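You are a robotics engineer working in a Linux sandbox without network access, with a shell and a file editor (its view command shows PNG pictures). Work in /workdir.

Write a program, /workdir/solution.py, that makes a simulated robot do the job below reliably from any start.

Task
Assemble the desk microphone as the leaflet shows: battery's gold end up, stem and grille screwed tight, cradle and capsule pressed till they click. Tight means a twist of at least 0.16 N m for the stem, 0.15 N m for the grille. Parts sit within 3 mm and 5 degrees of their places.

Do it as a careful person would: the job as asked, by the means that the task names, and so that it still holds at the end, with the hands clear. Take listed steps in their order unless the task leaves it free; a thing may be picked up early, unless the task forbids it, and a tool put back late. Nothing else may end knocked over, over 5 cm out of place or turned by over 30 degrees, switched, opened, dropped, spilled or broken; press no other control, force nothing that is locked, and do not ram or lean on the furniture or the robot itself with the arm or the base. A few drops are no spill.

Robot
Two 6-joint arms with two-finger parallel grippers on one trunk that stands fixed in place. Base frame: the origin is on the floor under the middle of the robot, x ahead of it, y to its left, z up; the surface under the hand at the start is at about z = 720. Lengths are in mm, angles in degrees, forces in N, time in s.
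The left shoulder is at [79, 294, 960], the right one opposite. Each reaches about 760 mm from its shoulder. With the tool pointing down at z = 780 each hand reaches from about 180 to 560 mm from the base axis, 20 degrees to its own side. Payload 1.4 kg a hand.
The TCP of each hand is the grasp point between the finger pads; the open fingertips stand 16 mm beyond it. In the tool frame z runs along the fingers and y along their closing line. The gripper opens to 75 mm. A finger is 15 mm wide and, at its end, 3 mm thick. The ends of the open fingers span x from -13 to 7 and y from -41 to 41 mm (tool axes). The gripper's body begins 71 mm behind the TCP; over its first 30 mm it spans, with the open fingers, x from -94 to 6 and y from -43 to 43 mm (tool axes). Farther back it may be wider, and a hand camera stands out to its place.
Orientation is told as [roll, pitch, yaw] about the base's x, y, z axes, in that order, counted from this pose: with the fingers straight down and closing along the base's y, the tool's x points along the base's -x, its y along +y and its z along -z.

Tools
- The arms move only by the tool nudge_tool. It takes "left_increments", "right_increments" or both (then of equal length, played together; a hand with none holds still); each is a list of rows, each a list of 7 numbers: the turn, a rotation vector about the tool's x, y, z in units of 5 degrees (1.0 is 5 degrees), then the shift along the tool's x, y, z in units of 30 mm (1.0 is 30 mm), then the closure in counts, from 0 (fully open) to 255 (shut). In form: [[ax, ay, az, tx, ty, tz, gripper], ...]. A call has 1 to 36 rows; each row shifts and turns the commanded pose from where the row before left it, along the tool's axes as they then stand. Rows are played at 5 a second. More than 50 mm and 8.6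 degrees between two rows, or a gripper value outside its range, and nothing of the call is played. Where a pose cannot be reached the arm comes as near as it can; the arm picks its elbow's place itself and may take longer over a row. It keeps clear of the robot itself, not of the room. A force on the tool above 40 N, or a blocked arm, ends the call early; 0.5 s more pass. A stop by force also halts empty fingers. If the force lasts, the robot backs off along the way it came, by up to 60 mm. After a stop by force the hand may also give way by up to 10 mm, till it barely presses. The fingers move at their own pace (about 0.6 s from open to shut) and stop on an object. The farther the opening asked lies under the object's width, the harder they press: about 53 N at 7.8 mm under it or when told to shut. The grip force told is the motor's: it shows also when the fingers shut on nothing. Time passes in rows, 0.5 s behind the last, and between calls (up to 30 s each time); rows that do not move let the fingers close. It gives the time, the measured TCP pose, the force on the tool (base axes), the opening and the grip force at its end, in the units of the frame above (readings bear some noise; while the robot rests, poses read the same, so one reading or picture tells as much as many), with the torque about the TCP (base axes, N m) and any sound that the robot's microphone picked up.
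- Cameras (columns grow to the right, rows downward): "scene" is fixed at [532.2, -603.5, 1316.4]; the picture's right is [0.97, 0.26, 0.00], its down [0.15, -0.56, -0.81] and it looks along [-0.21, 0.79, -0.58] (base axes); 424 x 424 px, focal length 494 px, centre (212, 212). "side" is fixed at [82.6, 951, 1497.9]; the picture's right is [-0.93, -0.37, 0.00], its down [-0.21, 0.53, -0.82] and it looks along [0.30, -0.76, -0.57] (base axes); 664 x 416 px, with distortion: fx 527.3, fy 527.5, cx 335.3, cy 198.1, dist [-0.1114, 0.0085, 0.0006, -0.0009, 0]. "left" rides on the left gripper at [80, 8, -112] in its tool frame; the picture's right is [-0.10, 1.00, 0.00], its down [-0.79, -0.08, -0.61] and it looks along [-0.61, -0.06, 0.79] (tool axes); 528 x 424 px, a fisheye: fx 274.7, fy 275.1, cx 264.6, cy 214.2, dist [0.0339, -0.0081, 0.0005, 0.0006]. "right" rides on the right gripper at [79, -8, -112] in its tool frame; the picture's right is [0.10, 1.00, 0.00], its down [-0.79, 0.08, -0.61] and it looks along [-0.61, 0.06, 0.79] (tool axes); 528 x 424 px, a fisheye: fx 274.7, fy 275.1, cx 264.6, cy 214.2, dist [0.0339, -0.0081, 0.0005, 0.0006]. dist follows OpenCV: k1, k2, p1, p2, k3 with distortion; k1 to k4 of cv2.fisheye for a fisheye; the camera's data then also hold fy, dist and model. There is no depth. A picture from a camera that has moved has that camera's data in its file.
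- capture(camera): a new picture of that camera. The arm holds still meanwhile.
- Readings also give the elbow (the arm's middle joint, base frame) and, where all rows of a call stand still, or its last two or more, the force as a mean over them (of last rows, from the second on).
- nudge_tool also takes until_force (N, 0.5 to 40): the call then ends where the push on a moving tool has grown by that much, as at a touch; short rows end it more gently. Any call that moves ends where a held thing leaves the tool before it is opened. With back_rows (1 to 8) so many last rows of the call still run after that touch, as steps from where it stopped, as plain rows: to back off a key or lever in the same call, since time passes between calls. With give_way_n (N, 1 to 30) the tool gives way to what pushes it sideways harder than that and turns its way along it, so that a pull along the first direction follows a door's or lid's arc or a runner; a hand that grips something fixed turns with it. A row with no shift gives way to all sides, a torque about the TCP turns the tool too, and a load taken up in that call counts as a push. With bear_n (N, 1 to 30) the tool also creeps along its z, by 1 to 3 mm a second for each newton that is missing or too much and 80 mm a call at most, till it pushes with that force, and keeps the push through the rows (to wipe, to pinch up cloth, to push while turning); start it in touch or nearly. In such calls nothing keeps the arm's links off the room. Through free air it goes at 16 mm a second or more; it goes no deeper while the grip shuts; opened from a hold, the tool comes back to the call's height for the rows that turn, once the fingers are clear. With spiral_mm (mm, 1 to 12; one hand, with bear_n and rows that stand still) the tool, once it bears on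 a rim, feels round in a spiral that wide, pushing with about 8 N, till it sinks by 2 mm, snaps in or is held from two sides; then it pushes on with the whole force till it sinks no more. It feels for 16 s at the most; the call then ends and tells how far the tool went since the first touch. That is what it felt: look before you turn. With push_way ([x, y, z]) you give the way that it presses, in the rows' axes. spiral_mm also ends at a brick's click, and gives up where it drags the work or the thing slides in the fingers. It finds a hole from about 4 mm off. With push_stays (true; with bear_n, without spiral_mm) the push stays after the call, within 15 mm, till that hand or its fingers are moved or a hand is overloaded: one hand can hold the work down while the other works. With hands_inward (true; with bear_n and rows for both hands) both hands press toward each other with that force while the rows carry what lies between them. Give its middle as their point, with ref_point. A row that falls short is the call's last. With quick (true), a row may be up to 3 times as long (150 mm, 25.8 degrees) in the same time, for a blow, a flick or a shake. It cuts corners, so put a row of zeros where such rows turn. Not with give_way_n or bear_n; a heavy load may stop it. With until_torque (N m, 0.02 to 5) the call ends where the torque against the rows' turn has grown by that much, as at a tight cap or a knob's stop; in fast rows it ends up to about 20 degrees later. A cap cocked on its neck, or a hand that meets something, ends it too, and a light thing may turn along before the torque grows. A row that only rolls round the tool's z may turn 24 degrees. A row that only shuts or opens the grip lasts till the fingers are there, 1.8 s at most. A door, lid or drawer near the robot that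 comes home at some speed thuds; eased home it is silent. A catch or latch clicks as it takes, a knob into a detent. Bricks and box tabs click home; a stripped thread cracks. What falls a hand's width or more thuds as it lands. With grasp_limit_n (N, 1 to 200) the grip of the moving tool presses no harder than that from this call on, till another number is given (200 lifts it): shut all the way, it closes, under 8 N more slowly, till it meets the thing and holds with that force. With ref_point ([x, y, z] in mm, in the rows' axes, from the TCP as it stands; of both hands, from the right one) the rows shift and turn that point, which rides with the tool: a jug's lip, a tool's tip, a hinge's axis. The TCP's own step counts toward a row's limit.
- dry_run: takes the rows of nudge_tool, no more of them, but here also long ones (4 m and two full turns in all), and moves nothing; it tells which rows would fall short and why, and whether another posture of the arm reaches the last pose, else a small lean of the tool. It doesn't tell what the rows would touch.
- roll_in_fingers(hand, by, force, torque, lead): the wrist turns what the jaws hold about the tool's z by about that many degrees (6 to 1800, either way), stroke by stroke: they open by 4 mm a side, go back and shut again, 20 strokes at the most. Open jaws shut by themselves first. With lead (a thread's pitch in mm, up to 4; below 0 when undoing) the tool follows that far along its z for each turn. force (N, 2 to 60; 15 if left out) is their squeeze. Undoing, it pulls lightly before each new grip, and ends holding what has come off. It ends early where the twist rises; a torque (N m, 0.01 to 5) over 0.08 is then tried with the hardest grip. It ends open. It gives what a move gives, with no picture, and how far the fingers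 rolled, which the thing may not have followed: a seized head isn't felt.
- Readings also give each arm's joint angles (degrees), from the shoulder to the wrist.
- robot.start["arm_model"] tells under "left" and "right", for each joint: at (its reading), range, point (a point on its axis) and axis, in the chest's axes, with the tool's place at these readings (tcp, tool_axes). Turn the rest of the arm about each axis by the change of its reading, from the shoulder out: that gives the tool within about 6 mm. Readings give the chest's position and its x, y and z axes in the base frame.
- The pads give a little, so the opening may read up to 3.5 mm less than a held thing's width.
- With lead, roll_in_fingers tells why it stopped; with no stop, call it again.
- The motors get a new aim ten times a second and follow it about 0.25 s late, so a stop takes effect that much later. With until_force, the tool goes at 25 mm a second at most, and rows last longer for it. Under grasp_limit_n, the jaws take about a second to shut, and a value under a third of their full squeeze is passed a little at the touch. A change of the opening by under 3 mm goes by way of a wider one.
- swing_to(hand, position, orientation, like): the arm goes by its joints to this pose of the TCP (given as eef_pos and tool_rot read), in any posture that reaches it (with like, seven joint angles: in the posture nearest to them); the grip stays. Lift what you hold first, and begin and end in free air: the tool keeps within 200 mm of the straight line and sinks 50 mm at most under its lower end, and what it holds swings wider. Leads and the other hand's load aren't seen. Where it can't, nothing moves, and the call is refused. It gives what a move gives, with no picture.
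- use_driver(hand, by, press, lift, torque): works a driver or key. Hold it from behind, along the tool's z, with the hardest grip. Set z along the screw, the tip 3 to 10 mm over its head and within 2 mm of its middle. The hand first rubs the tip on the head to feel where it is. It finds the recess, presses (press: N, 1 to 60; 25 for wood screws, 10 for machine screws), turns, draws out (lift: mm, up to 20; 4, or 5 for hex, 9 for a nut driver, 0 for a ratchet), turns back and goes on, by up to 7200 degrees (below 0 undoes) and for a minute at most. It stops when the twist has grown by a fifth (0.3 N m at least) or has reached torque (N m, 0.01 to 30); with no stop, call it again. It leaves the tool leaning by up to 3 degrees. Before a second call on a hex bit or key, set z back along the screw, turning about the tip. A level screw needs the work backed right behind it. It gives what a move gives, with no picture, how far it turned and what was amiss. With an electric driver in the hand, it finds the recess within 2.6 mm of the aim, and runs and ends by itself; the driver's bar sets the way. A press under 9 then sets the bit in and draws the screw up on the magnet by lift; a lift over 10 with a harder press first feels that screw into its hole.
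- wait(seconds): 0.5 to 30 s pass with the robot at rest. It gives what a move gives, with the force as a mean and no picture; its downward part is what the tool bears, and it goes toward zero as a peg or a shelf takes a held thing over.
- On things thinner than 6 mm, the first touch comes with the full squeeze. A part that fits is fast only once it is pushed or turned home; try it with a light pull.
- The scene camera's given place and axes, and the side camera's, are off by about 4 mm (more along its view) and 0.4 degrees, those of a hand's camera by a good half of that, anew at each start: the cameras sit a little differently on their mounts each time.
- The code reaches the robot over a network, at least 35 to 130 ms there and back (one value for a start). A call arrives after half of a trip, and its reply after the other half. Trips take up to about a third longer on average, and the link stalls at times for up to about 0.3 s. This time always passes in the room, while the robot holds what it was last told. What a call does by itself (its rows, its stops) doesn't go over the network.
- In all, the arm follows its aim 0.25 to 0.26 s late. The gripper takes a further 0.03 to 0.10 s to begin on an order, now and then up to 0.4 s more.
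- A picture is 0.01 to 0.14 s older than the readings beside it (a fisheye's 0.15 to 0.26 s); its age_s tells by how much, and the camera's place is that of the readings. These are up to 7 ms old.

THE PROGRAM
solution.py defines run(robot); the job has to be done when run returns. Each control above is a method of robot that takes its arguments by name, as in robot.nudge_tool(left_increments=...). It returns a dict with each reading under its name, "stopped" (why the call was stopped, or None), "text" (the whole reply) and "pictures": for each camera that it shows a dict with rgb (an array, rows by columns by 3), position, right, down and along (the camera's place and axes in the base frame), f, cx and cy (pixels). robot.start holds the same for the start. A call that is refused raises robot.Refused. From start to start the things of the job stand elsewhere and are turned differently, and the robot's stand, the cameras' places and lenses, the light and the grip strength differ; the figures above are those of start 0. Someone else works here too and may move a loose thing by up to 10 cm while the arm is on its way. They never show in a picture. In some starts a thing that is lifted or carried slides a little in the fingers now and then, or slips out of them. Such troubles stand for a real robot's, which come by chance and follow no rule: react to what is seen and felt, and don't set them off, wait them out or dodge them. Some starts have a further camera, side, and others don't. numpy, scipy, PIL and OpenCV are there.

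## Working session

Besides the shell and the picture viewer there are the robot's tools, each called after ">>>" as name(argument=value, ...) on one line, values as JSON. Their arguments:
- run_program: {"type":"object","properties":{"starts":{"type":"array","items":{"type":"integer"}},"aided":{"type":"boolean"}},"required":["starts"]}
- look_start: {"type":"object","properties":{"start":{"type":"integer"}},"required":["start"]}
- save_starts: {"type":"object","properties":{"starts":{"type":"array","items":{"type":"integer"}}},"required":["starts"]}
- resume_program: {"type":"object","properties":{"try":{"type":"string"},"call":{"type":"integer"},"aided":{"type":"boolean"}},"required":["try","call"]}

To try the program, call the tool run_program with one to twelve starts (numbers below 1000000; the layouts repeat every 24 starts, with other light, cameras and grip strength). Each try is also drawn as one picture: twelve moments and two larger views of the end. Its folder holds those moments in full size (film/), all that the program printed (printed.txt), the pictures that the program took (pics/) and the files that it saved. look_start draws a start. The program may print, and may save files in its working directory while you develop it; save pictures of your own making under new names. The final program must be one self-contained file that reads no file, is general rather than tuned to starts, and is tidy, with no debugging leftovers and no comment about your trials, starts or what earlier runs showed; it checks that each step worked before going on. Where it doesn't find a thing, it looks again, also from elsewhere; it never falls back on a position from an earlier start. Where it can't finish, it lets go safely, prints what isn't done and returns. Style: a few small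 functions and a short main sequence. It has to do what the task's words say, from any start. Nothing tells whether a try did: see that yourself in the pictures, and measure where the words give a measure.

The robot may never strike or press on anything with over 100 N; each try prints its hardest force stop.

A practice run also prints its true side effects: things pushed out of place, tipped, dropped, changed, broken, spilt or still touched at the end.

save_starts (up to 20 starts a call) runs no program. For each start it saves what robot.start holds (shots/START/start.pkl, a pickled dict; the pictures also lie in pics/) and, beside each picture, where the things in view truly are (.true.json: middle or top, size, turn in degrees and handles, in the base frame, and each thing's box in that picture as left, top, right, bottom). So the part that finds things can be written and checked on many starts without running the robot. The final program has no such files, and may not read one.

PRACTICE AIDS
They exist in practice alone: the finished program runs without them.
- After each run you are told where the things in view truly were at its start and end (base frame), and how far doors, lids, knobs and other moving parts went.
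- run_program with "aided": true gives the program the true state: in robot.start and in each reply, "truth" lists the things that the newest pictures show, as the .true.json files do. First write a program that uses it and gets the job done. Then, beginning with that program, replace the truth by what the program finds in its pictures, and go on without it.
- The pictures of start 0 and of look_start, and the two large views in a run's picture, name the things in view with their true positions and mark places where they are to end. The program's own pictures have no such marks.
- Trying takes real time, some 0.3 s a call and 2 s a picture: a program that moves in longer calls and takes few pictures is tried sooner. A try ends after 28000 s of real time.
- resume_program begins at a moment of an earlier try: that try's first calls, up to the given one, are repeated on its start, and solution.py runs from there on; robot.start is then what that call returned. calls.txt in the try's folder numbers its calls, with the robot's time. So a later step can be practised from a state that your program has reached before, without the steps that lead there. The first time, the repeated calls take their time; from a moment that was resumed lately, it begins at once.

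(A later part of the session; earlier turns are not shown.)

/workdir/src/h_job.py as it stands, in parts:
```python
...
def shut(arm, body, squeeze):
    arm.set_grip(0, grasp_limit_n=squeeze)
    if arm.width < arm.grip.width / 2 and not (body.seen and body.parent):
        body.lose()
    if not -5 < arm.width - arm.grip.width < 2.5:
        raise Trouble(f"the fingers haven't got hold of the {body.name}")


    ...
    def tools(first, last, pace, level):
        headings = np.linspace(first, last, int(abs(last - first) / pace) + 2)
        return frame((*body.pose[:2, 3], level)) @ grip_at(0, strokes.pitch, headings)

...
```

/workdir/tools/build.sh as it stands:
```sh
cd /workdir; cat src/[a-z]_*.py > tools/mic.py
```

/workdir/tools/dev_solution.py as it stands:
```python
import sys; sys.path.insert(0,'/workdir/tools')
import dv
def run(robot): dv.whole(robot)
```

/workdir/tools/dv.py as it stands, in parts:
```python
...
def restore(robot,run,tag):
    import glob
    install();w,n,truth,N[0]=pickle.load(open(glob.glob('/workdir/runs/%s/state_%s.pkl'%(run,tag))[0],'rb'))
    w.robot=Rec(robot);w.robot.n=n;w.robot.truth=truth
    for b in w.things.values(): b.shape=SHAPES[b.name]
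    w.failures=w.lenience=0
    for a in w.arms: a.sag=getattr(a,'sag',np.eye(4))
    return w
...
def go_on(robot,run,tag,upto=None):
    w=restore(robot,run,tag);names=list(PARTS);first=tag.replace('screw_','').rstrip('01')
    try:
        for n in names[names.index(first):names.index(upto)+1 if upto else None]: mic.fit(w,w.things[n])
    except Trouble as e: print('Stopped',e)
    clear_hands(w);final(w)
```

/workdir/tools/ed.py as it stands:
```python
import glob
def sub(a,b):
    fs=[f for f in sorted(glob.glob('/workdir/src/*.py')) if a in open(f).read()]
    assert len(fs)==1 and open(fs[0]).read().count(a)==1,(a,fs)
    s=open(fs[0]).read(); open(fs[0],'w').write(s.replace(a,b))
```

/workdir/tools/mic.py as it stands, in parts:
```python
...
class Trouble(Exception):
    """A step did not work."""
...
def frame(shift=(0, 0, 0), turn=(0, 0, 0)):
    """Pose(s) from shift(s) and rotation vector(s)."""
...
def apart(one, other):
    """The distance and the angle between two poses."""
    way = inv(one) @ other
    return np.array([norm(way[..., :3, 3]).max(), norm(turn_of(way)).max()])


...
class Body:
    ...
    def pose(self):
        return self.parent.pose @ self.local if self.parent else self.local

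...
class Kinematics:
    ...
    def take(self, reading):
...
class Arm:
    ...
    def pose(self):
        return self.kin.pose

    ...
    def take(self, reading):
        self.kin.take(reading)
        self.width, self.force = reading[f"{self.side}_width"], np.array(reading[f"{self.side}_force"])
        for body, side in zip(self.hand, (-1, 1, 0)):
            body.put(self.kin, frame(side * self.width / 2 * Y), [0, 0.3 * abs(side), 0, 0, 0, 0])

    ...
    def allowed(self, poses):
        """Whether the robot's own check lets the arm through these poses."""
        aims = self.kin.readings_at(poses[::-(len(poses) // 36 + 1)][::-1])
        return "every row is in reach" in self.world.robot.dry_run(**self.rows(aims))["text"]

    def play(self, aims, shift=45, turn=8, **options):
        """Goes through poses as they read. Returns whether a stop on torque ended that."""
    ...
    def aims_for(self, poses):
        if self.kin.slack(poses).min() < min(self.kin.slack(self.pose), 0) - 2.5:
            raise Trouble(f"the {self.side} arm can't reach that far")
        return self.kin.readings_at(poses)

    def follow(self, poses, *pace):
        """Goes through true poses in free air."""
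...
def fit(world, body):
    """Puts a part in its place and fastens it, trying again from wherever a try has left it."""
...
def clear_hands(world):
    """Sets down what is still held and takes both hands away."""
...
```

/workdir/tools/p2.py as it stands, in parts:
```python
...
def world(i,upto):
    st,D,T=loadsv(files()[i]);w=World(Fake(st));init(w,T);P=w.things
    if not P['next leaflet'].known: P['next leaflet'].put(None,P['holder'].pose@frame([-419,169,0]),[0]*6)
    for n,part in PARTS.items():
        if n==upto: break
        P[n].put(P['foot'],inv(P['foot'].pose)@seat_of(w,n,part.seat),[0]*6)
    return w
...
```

```bash
cd /workdir && cat runs/055*/printed.txt | cut -c1-1500; cat > solution.py <<'E'
def run(robot):
    print(robot.start['text'])
E
ls runs/053_start62/*.txt; grep -n "174\|175\|176" runs/053_start62/calls.txt | head; sed -n 1,60p tools/h.py | cut -c1-220
```

```text
None
runs/053_start62/calls.txt
runs/053_start62/log.txt
runs/053_start62/printed.txt
116:116 174.8 s wait
117:117 174.9 s capture
118:118 176.5 s nudge_tool
174:174 281.9 s nudge_tool
175:175 290.5 s nudge_tool
176:176 292.4 s nudge_tool
789:789 1176.1 s nudge_tool
# dev harness
import sys,os,pickle,time; sys.path.insert(0,'/workdir/tools')
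from mic import *
import mic
from PIL import Image
np.set_printoptions(precision=1,suppress=True,linewidth=220)
NAMES={'foot':'cast foot','holder':'pop shield','sleeve':'foam sleeve','body':'microphone body','cradle':'shock cradle','grille':'grille','shield':'pop shield','stem':'stem','capsule':'capsule','battery':'battery','leafl
def true_pose(truth,n):
    t=truth[NAMES[n]];return frame([*t['centre'][:2],724 if n=='shield' else 720],[0,0,t['yaw']])
def note(T,things):
    for t in things:
        n=t['name']
        if n=='leaflet' and t['centre'][1]>330: n='leaflet2'
        T[n]=t
    return T
def show(pic,S,s=2):
    im=cv2.resize(pic.data['rgb'],None,fx=s,fy=s,interpolation=cv2.INTER_CUBIC)
    for b,g in S.items():
        for u in g.linearise()[0]: cv2.circle(im,(int((u[0]+.5)*s*16-8),int((u[1]+.5)*s*16-8)),12,(255,0,255) if g.seen else (255,255,0),-1,cv2.LINE_AA,4)
    return Image.fromarray(im)
def extra(r):
    return [l for l in r['text'].split('\n') if not l.startswith(('stops so far','left_','right_','chest','left joints','right joints','truth','t:'))]
class Rec:
    def __init__(s,robot): s._r=robot; s.start=robot.start; s.Refused=robot.Refused; s.n=0; s.last=robot.start; s.truth=note({},robot.start.get('truth',[]))
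    def __getattr__(s,k):
        if k.startswith('_'): raise AttributeError(k)
        def f(**a):
            r=getattr(s._r,k)(**a); s.n+=1; note(s.truth,r.get('truth',[]));s.last=r
            if k=='capture':
                if 'heard' in r['text']: print('  [%d] in capture'%s.n,r['text'][:200])
            elif extra(r) and 'every row is in reach' not in r['text']: print('  [%d]'%s.n,' / '.join(extra(r))[:200])
            return r
        return f
def init(w,T):
    for n,b in w.things.items():
        if not b.known and NAMES[n] in T: b.put(None,true_pose(T,n),[1,1,0,0,0,1*(b.name in('foot','holder','shield','leaflet'))])
class Fake:
    def __init__(s,st): s.start=st; s.Refused=Exception
def raw(run,k):
    "the k-th look of a run"
    import glob
    fs=sorted([f for f in glob.glob('/workdir/runs/%s/pics/*.png'%run) if '/000_' not in f and ('left' in f or 'right' in f)],key=lambda f:int(os.path.basename(f).split('_')[0]))
    return fs[k-3]
def load_pic(f):
    import json
    d=json.load(open(f.replace('.png','.json')));d['rgb']=np.array(Image.open(f).convert('RGB'));return d
def fake_take(arm,data,local0,width=None):
    "sets the arm's reading from a picture's camera pose (local0: nominal camera mount)"
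    p=camera_pose(data)@inv(local0);s=arm.side
    arm.take({s+'_eef_pos':p[:3,3],s+'_tool_rot':Rotation.from_matrix((p@inv(DOWN))[:3,:3]).as_euler('xyz',degrees=True),s+'_width':width or arm.width,s+'_force':(0,0,0)})
def load_state(run,tag):
    w,n,truth,N=pickle.load(open('/workdir/runs/%s/state_%s.pkl'%(run,tag),'rb'))
    for b in w.things.values(): b.shape=SHAPES[b.name]
    w.failures=0;return w

class _P(pickle.Pickler):
    def persistent_id(s,o):
        if isinstance(o,Shape): return [k for k,v in ALLSH.items() if v is o][0]
        if isinstance(o,Rec): return 'robot'
class _U(pickle.Unpickler):
```

```bash
cd /workdir && sed -n 42,60p runs/053_start62/log.txt | cut -c1-330; grep -h "^  \[" runs/053_*/log.txt | sed 's/^  \[[0-9]*\] //; s/[-0-9.]\+/N/g' | sort | uniq -c | sort -rn | cut -c1-260
```

```text
163  stroke  158  T[ 6.  1. 31.] F[-0.8 -1.6  5.8] foot [264.  19.   0.  93.   0.] 
165  look23 l stem 0.37/0.39 miss: true [0.5 0.6] z18 tilt0 yaw-162 | est [0.1 0. ] z17.6 tilt0
  [168] stopped in row 3 (left hand): the torque grew by the amount asked; the commanded pose is now the measured one
170  stroke  6 STOP T[  2.  -2. -14.] F[ 2.6 -1.   0.1] foot [264.  19.   0.  93.   0.] 
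172  look24 l stem 0.34/0.35 miss: true [0.5 0.6] z18 tilt0 yaw-165 | est [ 0.1 -0.1] z17.2 tilt0
  [176] left hand out of reach, approached as far as the arm can: row 7 (row 7: joint 6 at its end (1 is at the shoulder); short by 3.0 mm and 4.0 degrees)
stem: the left arm is kept from going there
178 screw left p0 -60..-105 angle 2600
184  look25 l stem 0.64/0.71 miss:shie true [0.5 0.6] z18 tilt0 yaw-156 | est [ 0.1 -0. ] z17.6 tilt0
184   search grille known present 0.91 share 0.95 best 0.79 [378.9  87.3] [400.  87.   0.  19.   0.]
187  look26 l settle 0.5/0.3 stem 0.60/0.69 miss: true [0.5 0.6] z18 tilt0 yaw-156 | est [0.1 0. ] z17.7 tilt0
191 reached l p0 h-60 [ 0.1  0.6 -0.5] [0.1 0.1 0.4] push 0.9
  [194] stopped in row 3 (left hand): the torque grew by the amount asked; the commanded pose is now the measured one
196  stroke  8 STOP T[ 2. 13. -9.] F[0.  1.8 1.7] foot [264.  19.   0.  94.   0.] 
198  look27 l settle 0.5/0.0 stem 0.62/0.66 miss: true [-0.5  0.8] z18 tilt0 yaw-165 | est [0.1 0.1] z18.0 tilt0
  [201] stopped in row 11 (left hand): the torque grew by the amount asked; the commanded pose is now the measured one
203  stroke slow 10 STOP T[3. 3. 1.] F[-0.2  0.8  0.8] foot [263.  19.   0.  94.   0.] 
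205  look28 l stem 0.61/0.72 miss: true [0.5 0.8] z18 tilt0 yaw-171 | est [-0.   0.2] z18.2 tilt0
209  look29 l settle 1.1/0.1 stem 0.69/0.76 miss: true [0.5 0.8] z18 tilt0 yaw-171 | est [0.  0.3] z18.5 tilt0
     14 stopped in row N (left hand): the torque grew by the amount asked; the commanded pose is now the measured one
     12 heard: snap
      5 stopped in row N (right hand): the torque grew by the amount asked; the commanded pose is now the measured one
      3 stopped in row N (right hand): the held thing left the tool; the commanded pose is now the measured one
      1 left hand out of reach, approached as far as the arm can: row N (row N: the arm would meet the other arm; short by N mm and N degrees)
      1 left hand out of reach, approached as far as the arm can: row N (row N: joint N at its end (N is at the shoulder); short by N mm and N degrees)
```

```bash
cd /workdir && cat > solution.py <<'E'
import numpy as np
def run(robot):
    def show(r): print(r['t'],r['left_eef_pos'],r['left_tool_rot'],r['left_force'],r['left_torque'],r['left_joint angles'],r['stopped'],[l for l in r['text'].split('\n') if 'allow' in l or not l.startswith(('left','right','chest','t:','truth'))])
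    show(robot.start)
    for k in range(6):
        r=robot.nudge_tool(left_increments=[[0,0,0.3,0,0,0,255]]*6,until_torque=0.35);show(r)
        if r['stopped']: break
E
```

```text
(no output)
```

>>> resume_program(try="053_start62", call=174, aided=true)

```text
start 62: the program ran to its end; ended at 294 s after 6 calls; force stops 0; side effects: mic stem is still touched; picture: runs/056_start62/film.png
truly, at the start (base frame, mm): cast foot middle [264.0, 19.0, 735.0], turned 93.0 degrees; microphone body middle [218.0, -212.0, 755.0], turned 150.0 degrees; battery middle [332.0, -161.0, 745.0], turned -168.0 degrees; foam sleeve middle [413.0, -223.0, 736.0], turned -168.0 degrees; pop shield middle [350.0, 141.0, 812.0], turned -90.0 degrees; stem middle [205.0, -101.0, 744.0], turned -130.0 degrees; shock cradle middle [275.0, 234.0, 740.0], turned 69.0 degrees; capsule middle [268.0, 113.0, 736.0], turned -67.0 degrees; grille middle [400.0, 87.0, 743.0], turned 19.0 degrees; leaflet middle [519.0, 10.0, 867.0], turned -90.0 degrees; link plug middle [360.0, 315.0, 740.0], turned -90.0 degrees; camera bracket middle [250.0, 377.0, 725.0], turned -94.0 degrees; lock pin middle [364.0, 380.0, 727.0], turned -90.0 degrees; lock pin middle [364.0, 435.0, 727.0], turned -90.0 degrees; thumb nut middle [211.0, 510.0, 733.0], turned -90.0 degrees
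truly, at the end (base frame, mm): cast foot middle [264.0, 19.0, 735.0], turned 93.0 degrees; microphone body middle [218.0, -212.0, 755.0], turned 150.0 degrees; battery middle [332.0, -161.0, 745.0], turned -168.0 degrees; foam sleeve middle [413.0, -223.0, 736.0], turned -168.0 degrees; pop shield middle [350.0, 141.0, 812.0], turned -90.0 degrees; stem middle [253.0, 19.0, 762.0], turned -173.0 degrees; shock cradle middle [275.0, 234.0, 740.0], turned 69.0 degrees; capsule middle [268.0, 113.0, 736.0], turned -67.0 degrees; grille middle [400.0, 87.0, 743.0], turned 19.0 degrees; leaflet middle [519.0, 10.0, 867.0], turned -90.0 degrees; link plug middle [360.0, 315.0, 740.0], turned -90.0 degrees; camera bracket middle [250.0, 377.0, 725.0], turned -94.0 degrees; lock pin middle [364.0, 380.0, 727.0], turned -90.0 degrees; lock pin middle [364.0, 435.0, 727.0], turned -90.0 degrees
281.9 [249.9, 3.5, 769.0] [-3.9, 1.1, 56.8] [-2.0, 5.8, 21.3] [0.42, 0.0, 0.0] [50.6, 28.7, 0.0, 121.8, 25.5, 90.2, 107.4] None ["left joints allow a turn about the tool's z of: [10.0, -10.0]"]
284.9 [250.1, 3.5, 768.2] [-3.4, 1.6, 49.5] [-0.1, 4.6, 19.3] [0.22, 0.11, 0.27] [49.8, 30.1, 0.0, 119.8, 26.5, 89.0, 99.3] None ["left joints allow a turn about the tool's z of: [0.0, -10.0]"]
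287.0 [250.2, 3.5, 767.7] [-3.6, 1.7, 46.6] [-1.8, 4.9, 19.4] [0.23, 0.08, 0.26] [49.5, 30.4, 0.0, 119.4, 26.5, 88.7, 96.2] None ["left joints allow a turn about the tool's z of: [0.0, -20.0]"]
288.8 [250.2, 3.5, 767.7] [-3.6, 1.7, 46.5] [-1.7, 5.9, 18.2] [0.25, 0.11, 0.22] [49.5, 30.4, 0.0, 119.4, 26.4, 88.7, 96.1] None ["left joints allow a turn about the tool's z of: [0.0, -20.0]"]
290.5 [250.2, 3.5, 767.7] [-3.6, 1.7, 46.4] [-1.3, 6.3, 18.7] [0.28, 0.15, 0.15] [49.5, 30.4, 0.0, 119.4, 26.4, 88.7, 96.0] None ["left joints allow a turn about the tool's z of: [0.0, -20.0]"]
292.3 [250.2, 3.5, 767.7] [-3.6, 1.7, 46.3] [-0.8, 5.5, 18.4] [0.28, 0.16, 0.19] [49.5, 30.4, 0.0, 119.4, 26.4, 88.7, 95.9] None ["left joints allow a turn about the tool's z of: [0.0, -20.0]"]
294.1 [250.2, 3.4, 767.7] [-3.7, 1.7, 46.2] [-1.4, 6.2, 18.7] [0.26, 0.13, 0.18] [49.5, 30.4, 0.0, 119.4, 26.4, 88.7, 95.8] None ["left joints allow a turn about the tool's z of: [0.0, -20.0]"]
```

```bash
cd /workdir && cat runs/056*/printed.txt | cut -c1-500
```

```text
281.9 [249.9, 3.5, 769.0] [-3.9, 1.1, 56.8] [-2.0, 5.8, 21.3] [0.42, 0.0, 0.0] [50.6, 28.7, 0.0, 121.8, 25.5, 90.2, 107.4] None ["left joints allow a turn about the tool's z of: [10.0, -10.0]"]
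284.9 [250.1, 3.5, 768.2] [-3.4, 1.6, 49.5] [-0.1, 4.6, 19.3] [0.22, 0.11, 0.27] [49.8, 30.1, 0.0, 119.8, 26.5, 89.0, 99.3] None ["left joints allow a turn about the tool's z of: [0.0, -10.0]"]
287.0 [250.2, 3.5, 767.7] [-3.6, 1.7, 46.6] [-1.8, 4.9, 19.4] [0.23, 0.08, 0.26] [49.5, 30.4, 0.0, 119.4, 26.5, 88.7, 96.2] None ["left joints allow a turn about the tool's z of: [0.0, -20.0]"]
288.8 [250.2, 3.5, 767.7] [-3.6, 1.7, 46.5] [-1.7, 5.9, 18.2] [0.25, 0.11, 0.22] [49.5, 30.4, 0.0, 119.4, 26.4, 88.7, 96.1] None ["left joints allow a turn about the tool's z of: [0.0, -20.0]"]
290.5 [250.2, 3.5, 767.7] [-3.6, 1.7, 46.4] [-1.3, 6.3, 18.7] [0.28, 0.15, 0.15] [49.5, 30.4, 0.0, 119.4, 26.4, 88.7, 96.0] None ["left joints allow a turn about the tool's z of: [0.0, -20.0]"]
292.3 [250.2, 3.5, 767.7] [-3.6, 1.7, 46.3] [-0.8, 5.5, 18.4] [0.28, 0.16, 0.19] [49.5, 30.4, 0.0, 119.4, 26.4, 88.7, 95.9] None ["left joints allow a turn about the tool's z of: [0.0, -20.0]"]
294.1 [250.2, 3.4, 767.7] [-3.7, 1.7, 46.2] [-1.4, 6.2, 18.7] [0.26, 0.13, 0.18] [49.5, 30.4, 0.0, 119.4, 26.4, 88.7, 95.8] None ["left joints allow a turn about the tool's z of: [0.0, -20.0]"]
```

```bash
cd /workdir && cat > solution.py <<'E'
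import numpy as np
def run(robot):
    def show(r): print(r['t'],r['left_eef_pos'],r['left_tool_rot'],r['left_force'],r['left_torque'],r['left_joint angles'],r['left_width'],r['stopped'],[l for l in r['text'].split('\n') if 'allow' in l or not l.startswith(('left','right','chest','t:','truth'))])
    r=robot.start;show(r)
    for k in range(4):
        r=robot.nudge_tool(left_increments=[[0,0,0.3,0,0,0,255]]*8,until_torque=0.35);show(r)
    print(robot.dry_run(left_increments=[[0,0,0.3,0,0,0,255]]*20)['text'])
    print(robot.dry_run(left_increments=[[0,0,3,0,0,0,255]]*2)['text'])
    try:
        r=robot.swing_to(hand='left',position=r['left_eef_pos'],orientation=r['left_tool_rot'],like=r['left_joint angles']);show(r)
    except robot.Refused as e: print('refused',e)
    r=robot.nudge_tool(left_increments=[[0,0,0,0,0,0,125]]);show(r)
    try:
        r=robot.swing_to(hand='left',position=r['left_eef_pos'],orientation=r['left_tool_rot'],like=r['left_joint angles']);show(r)
    except robot.Refused as e: print('refused',e)
E
```

```text
(no output)
```

>>> resume_program(try="053_start62", call=174, aided=true)

```text
start 62: the program ran to its end; ended at 294 s after 9 calls; force stops 0; side effects: none; picture: runs/057_start62/film.png
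truly, at the start (base frame, mm): cast foot middle [264.0, 19.0, 735.0], turned 93.0 degrees; microphone body middle [218.0, -212.0, 755.0], turned 150.0 degrees; battery middle [332.0, -161.0, 745.0], turned -168.0 degrees; foam sleeve middle [413.0, -223.0, 736.0], turned -168.0 degrees; pop shield middle [350.0, 141.0, 812.0], turned -90.0 degrees; stem middle [205.0, -101.0, 744.0], turned -130.0 degrees; shock cradle middle [275.0, 234.0, 740.0], turned 69.0 degrees; capsule middle [268.0, 113.0, 736.0], turned -67.0 degrees; grille middle [400.0, 87.0, 743.0], turned 19.0 degrees; leaflet middle [519.0, 10.0, 867.0], turned -90.0 degrees; link plug middle [360.0, 315.0, 740.0], turned -90.0 degrees; camera bracket middle [250.0, 377.0, 725.0], turned -94.0 degrees; lock pin middle [364.0, 380.0, 727.0], turned -90.0 degrees; lock pin middle [364.0, 435.0, 727.0], turned -90.0 degrees; thumb nut middle [211.0, 510.0, 733.0], turned -90.0 degrees
truly, at the end (base frame, mm): cast foot middle [264.0, 19.0, 735.0], turned 93.0 degrees; microphone body middle [218.0, -212.0, 755.0], turned 150.0 degrees; battery middle [332.0, -161.0, 745.0], turned -168.0 degrees; foam sleeve middle [413.0, -223.0, 736.0], turned -168.0 degrees; pop shield middle [350.0, 141.0, 812.0], turned -90.0 degrees; stem middle [253.0, 19.0, 762.0], turned -172.0 degrees; shock cradle middle [275.0, 234.0, 740.0], turned 69.0 degrees; capsule middle [268.0, 113.0, 736.0], turned -67.0 degrees; grille middle [400.0, 87.0, 743.0], turned 19.0 degrees; leaflet middle [519.0, 10.0, 867.0], turned -90.0 degrees; link plug middle [360.0, 315.0, 740.0], turned -90.0 degrees; camera bracket middle [250.0, 377.0, 725.0], turned -94.0 degrees; lock pin middle [364.0, 380.0, 727.0], turned -90.0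 degrees; lock pin middle [364.0, 435.0, 727.0], turned -90.0 degrees
281.9 [249.9, 3.5, 769.0] [-3.9, 1.1, 56.8] [-2.0, 5.8, 21.3] [0.42, 0.0, 0.0] [50.6, 28.7, 0.0, 121.8, 25.5, 90.2, 107.4] 24.8 None ["left joints allow a turn about the tool's z of: [10.0, -10.0]"]
285.2 [250.1, 3.5, 767.8] [-3.4, 1.7, 46.6] [-2.3, 6.5, 17.9] [0.08, 0.0, 0.34] [49.5, 30.5, 0.0, 119.2, 26.7, 88.7, 96.3] 24.8 None ["left joints allow a turn about the tool's z of: [0.0, -20.0]"]
287.4 [250.1, 3.4, 767.8] [-3.5, 1.7, 46.5] [-1.7, 4.7, 18.5] [0.19, 0.03, 0.27] [49.6, 30.5, 0.0, 119.2, 26.7, 88.7, 96.2] 24.8 None ["left joints allow a turn about the tool's z of: [0.0, -20.0]"]
289.6 [250.1, 3.4, 767.8] [-3.5, 1.7, 46.4] [-1.5, 5.7, 17.5] [0.2, 0.06, 0.22] [49.6, 30.5, 0.0, 119.2, 26.7, 88.7, 96.0] 24.8 None ["left joints allow a turn about the tool's z of: [0.0, -20.0]"]
291.7 [250.2, 3.4, 767.8] [-3.5, 1.7, 46.3] [-0.6, 6.2, 17.2] [0.22, 0.03, 0.21] [49.6, 30.5, 0.0, 119.2, 26.7, 88.7, 96.0] 24.8 None ["left joints allow a turn about the tool's z of: [0.0, -20.0]"]
every row is in reach
left hand would fall short: row 1, 2 (row 1: the arm would meet the robot's body; short by 0.0 mm and 16.0 degrees; no clear posture reaches the last pose from here; it does with the tool turned by [-13.0, 8.0, -1.0] degrees about the base axes)
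292.7 [250.6, 3.3, 769.8] [-3.5, 2.0, 46.5] [-1.1, 0.3, -0.4] [-0.31, -0.25, 0.03] [49.4, 30.2, 0.0, 119.2, 27.0, 88.4, 96.0] 24.8 None []
293.6 [251.1, 2.9, 769.7] [-3.7, 2.0, 46.5] [-0.1, -0.6, 1.0] [0.0, 0.03, -0.03] [49.4, 30.2, 0.0, 119.2, 26.8, 88.4, 96.0] 38.8 None ["left joints allow a turn about the tool's z of: [160.0, -20.0]"]
294.4 [251.0, 3.5, 769.9] [-3.5, 2.0, 46.5] [0.1, 1.0, 0.1] [-0.03, -0.02, -0.02] [49.3, 30.2, 0.0, 119.2, 27.0, 88.4, 96.0] 38.8 None []
```

```bash
cd /workdir && cat runs/057*/printed.txt | cut -c1-500
```

```text
281.9 [249.9, 3.5, 769.0] [-3.9, 1.1, 56.8] [-2.0, 5.8, 21.3] [0.42, 0.0, 0.0] [50.6, 28.7, 0.0, 121.8, 25.5, 90.2, 107.4] 24.8 None ["left joints allow a turn about the tool's z of: [10.0, -10.0]"]
285.2 [250.1, 3.5, 767.8] [-3.4, 1.7, 46.6] [-2.3, 6.5, 17.9] [0.08, 0.0, 0.34] [49.5, 30.5, 0.0, 119.2, 26.7, 88.7, 96.3] 24.8 None ["left joints allow a turn about the tool's z of: [0.0, -20.0]"]
287.4 [250.1, 3.4, 767.8] [-3.5, 1.7, 46.5] [-1.7, 4.7, 18.5] [0.19, 0.03, 0.27] [49.6, 30.5, 0.0, 119.2, 26.7, 88.7, 96.2] 24.8 None ["left joints allow a turn about the tool's z of: [0.0, -20.0]"]
289.6 [250.1, 3.4, 767.8] [-3.5, 1.7, 46.4] [-1.5, 5.7, 17.5] [0.2, 0.06, 0.22] [49.6, 30.5, 0.0, 119.2, 26.7, 88.7, 96.0] 24.8 None ["left joints allow a turn about the tool's z of: [0.0, -20.0]"]
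291.7 [250.2, 3.4, 767.8] [-3.5, 1.7, 46.3] [-0.6, 6.2, 17.2] [0.22, 0.03, 0.21] [49.6, 30.5, 0.0, 119.2, 26.7, 88.7, 96.0] 24.8 None ["left joints allow a turn about the tool's z of: [0.0, -20.0]"]
every row is in reach
left hand would fall short: row 1, 2 (row 1: the arm would meet the robot's body; short by 0.0 mm and 16.0 degrees; no clear posture reaches the last pose from here; it does with the tool turned by [-13.0, 8.0, -1.0] degrees about the base axes)
292.7 [250.6, 3.3, 769.8] [-3.5, 2.0, 46.5] [-1.1, 0.3, -0.4] [-0.31, -0.25, 0.03] [49.4, 30.2, 0.0, 119.2, 27.0, 88.4, 96.0] 24.8 None []
293.6 [251.1, 2.9, 769.7] [-3.7, 2.0, 46.5] [-0.1, -0.6, 1.0] [0.0, 0.03, -0.03] [49.4, 30.2, 0.0, 119.2, 26.8, 88.4, 96.0] 38.8 None ["left joints allow a turn about the tool's z of: [160.0, -20.0]"]
294.4 [251.0, 3.5, 769.9] [-3.5, 2.0, 46.5] [0.1, 1.0, 0.1] [-0.03, -0.02, -0.02] [49.3, 30.2, 0.0, 119.2, 27.0, 88.4, 96.0] 38.8 None []
```

```bash
cd /workdir && cat > /tmp/e1.py <<'E'
import sys; sys.path.insert(0,'/workdir/tools')
from ed import sub
sub('''        self.width, self.force = reading[f"{self.side}_width"], np.array(reading[f"{self.side}_force"])
''','''        self.width, self.force = reading[f"{self.side}_width"], np.array(reading[f"{self.side}_force"])
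        self.posture = [reading[f"{self.side}_{key}"] for key in ("eef_pos", "tool_rot", "joint angles")]
''')
sub('''        """Stops pushing."""
        if apart(self.aim, self.kin.read)[0] > 4:
            self.play([self.kin.read], 10, 4)
''','''        """Stops pushing. An aim far off means that the robot has left out rows, so it is set anew."""
        shift, turn = apart(self.aim, self.kin.read)
        if turn > 15:
            self.aim, target = self.kin.read, dict(zip(("position", "orientation", "like"), self.posture))
            self.world.take(self.world.robot.swing_to(hand=self.side, **target))
        elif shift > 4:
            self.play([self.kin.read], 10, 4)
''')
sub('''        """Goes through poses as they read. Returns whether a stop on torque ended that."""''',
'''        """Goes through poses as they read. Returns whether a twist, or the fingers' slipping under it, ended that."""''')
sub('''            if reply["stopped"] and "torque grew" not in reply["stopped"]:
                raise Trouble(reply["stopped"])
            if reply["stopped"]:
                return True
''','''            if "until_torque" in options and any(why in str(reply["stopped"]) for why in ("torque grew", "left the tool")):
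                return True
            if reply["stopped"]:
                raise Trouble(reply["stopped"])
''')
sub('''    shut(arm, body, 200 if slow else 30)
    start, last = arm.pose, max(strokes.last, strokes.first - 50) if slow else strokes.last
    aims = arm.aims_for(tools(strokes.first, last, 1.5 if slow else 6.5, (start @ frame(8 * Z))[2, 3] - depth))
''','''    first, last, level = strokes.first, strokes.last, body.pose[2, 3] + height
    if slow:
        spans = [(heading, max(heading - 45, last)) for heading in range(first, last + 19, -15)]
        first, last = next((span for span in spans if arm.allowed(tools(*span, 15, level - depth))), (first, first - 10))
        arm.follow(tools(strokes.first, first, 7.5, level)[1:])
    shut(arm, body, 200 if slow else 30)
    start = arm.pose
    aims = arm.aims_for(tools(first, last, 1.5 if slow else 6.5, (start @ frame(8 * Z))[2, 3] - depth))
''')
sub('''    arm.follow(tools(strokes.first - max(turned, 8), strokes.first, 7.5, body.pose[2, 3] + height)[1:])''',
'''    arm.follow(tools(first - max(turned, 8), strokes.first, 7.5, body.pose[2, 3] + height)[1:])''')
E
tools/py /tmp/e1.py; sh tools/build.sh; grep -n "def stroke" -A28 src/h_job.py; grep -n "fake_take" -A4 tools/h.py | head -8
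```

```text
225:def stroke(arm, body, strokes, height, slow, depth):
226-    """Grips, bears down by aiming so much lower, turns clockwise and opens. Returns the angle
227-    turned and whether the twist stopped it."""
228-    def tools(first, last, pace, level):
229-        headings = np.linspace(first, last, int(abs(last - first) / pace) + 2)
230-        return frame((*body.pose[:2, 3], level)) @ grip_at(0, strokes.pitch, headings)
231-
232-    first, last, level = strokes.first, strokes.last, body.pose[2, 3] + height
233-    if slow:
234-        spans = [(heading, max(heading - 45, last)) for heading in range(first, last + 19, -15)]
235-        first, last = next((span for span in spans if arm.allowed(tools(*span, 15, level - depth))), (first, first - 10))
236-        arm.follow(tools(strokes.first, first, 7.5, level)[1:])
237-    shut(arm, body, 200 if slow else 30)
238-    start = arm.pose
239-    aims = arm.aims_for(tools(first, last, 1.5 if slow else 6.5, (start @ frame(8 * Z))[2, 3] - depth))
240-    arm.play(aims[:1], 6)
241-    stopped = arm.play(aims[1:], until_torque=0.35 if slow else 0.2)
242-    turned = -turn_of(arm.pose @ inv(start))[2]
243-    arm.relax()
244-    arm.set_grip(arm.grip.width + SPARE)
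245-    body.root.slacken_own((0.7, 0.7, 0, 0, 0, 1))
246-    body.nudge(-np.clip(height_of(body) - PARTS[body.name].seat, 0, THREAD * max(turned, 0) / 360) * np.eye(6)[2])
247-    body.slacken_own((0.1, 0.1, 0.7, 0.2, 0.2, 0))
248-    arm.follow(tools(first - max(turned, 8), strokes.first, 7.5, body.pose[2, 3] + height)[1:])
249-    return turned, stopped
250-
251-
252-def screw(world, body, strokes, height, angle, beside=None):
253-    """Turns a part stroke by stroke, by an angle at most. Returns whether it has come tight."""
47:def fake_take(arm,data,local0,width=None):
48-    "sets the arm's reading from a picture's camera pose (local0: nominal camera mount)"
49-    p=camera_pose(data)@inv(local0);s=arm.side
50-    arm.take({s+'_eef_pos':p[:3,3],s+'_tool_rot':Rotation.from_matrix((p@inv(DOWN))[:3,:3]).as_euler('xyz',degrees=True),s+'_width':width or arm.width,s+'_force':(0,0,0)})
51-def load_state(run,tag):
```

```bash
cd /workdir && cat > /tmp/e1.py <<'E'
import sys; sys.path.insert(0,'/workdir/tools')
from ed import sub
sub('''        spans = [(heading, max(heading - 45, last)) for heading in range(first, last + 19, -15)]
        first, last = next((span for span in spans if arm.allowed(tools(*span, 15, level - depth))), (first, first - 10))
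        arm.follow(''','''        spans = [(heading, max(heading - 45, last)) for heading in range(first, last, -15)]
        first, last = next((span for span in spans if arm.allowed(tools(*span, 15, level - depth))), spans[0])
    if first != strokes.first:
        arm.follow(''')
E
tools/py /tmp/e1.py; sh tools/build.sh; sed -i "s/s+'_force':(0,0,0)})/s+'_force':(0,0,0),s+'_joint angles':None})/" tools/h.py; cat > solution.py <<'E'
import sys; sys.path.insert(0,'/workdir/tools')
import dv
def run(robot): dv.go_on(robot,'053_start62','stem',upto='stem')
E
cat > solution.py <<'E'
import sys; sys.path.insert(0,'/workdir/tools')
import dv
from h import *
@dv.logged
def run(robot):
    w=dv.restore(robot,'053_start62','screw_stem0')
    for a in w.arms: a.posture=None
    mic.fit(w,w.things['stem']);clear_hands(w)
E
grep -n "screw left" runs/053_start62/log.txt; ls runs/053_start62/*.pkl | grep state
```

```text
22: 77 screw left p0 55..-105 angle 2600
49:178 screw left p0 -60..-105 angle 2600
158:606 screw left p0 50..-120 angle 1563
187:727 screw left p40 -70..-110 angle 600
runs/053_start62/state_battery.pkl
runs/053_start62/state_body.pkl
runs/053_start62/state_capsule.pkl
runs/053_start62/state_cradle.pkl
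runs/053_start62/state_grille.pkl
runs/053_start62/state_screw_grille0.pkl
runs/053_start62/state_screw_grille1.pkl
runs/053_start62/state_screw_stem0.pkl
runs/053_start62/state_shield.pkl
runs/053_start62/state_sleeve.pkl
runs/053_start62/state_stem.pkl
```

```bash
cd /workdir && cp tools/dev_solution.py solution.py && rm -rf src_old10 && cp -r src src_old10 && tools/py -c "import sys; sys.path.insert(0,'/workdir/tools'); import dv; print('ok')"
```

```text
ok
```

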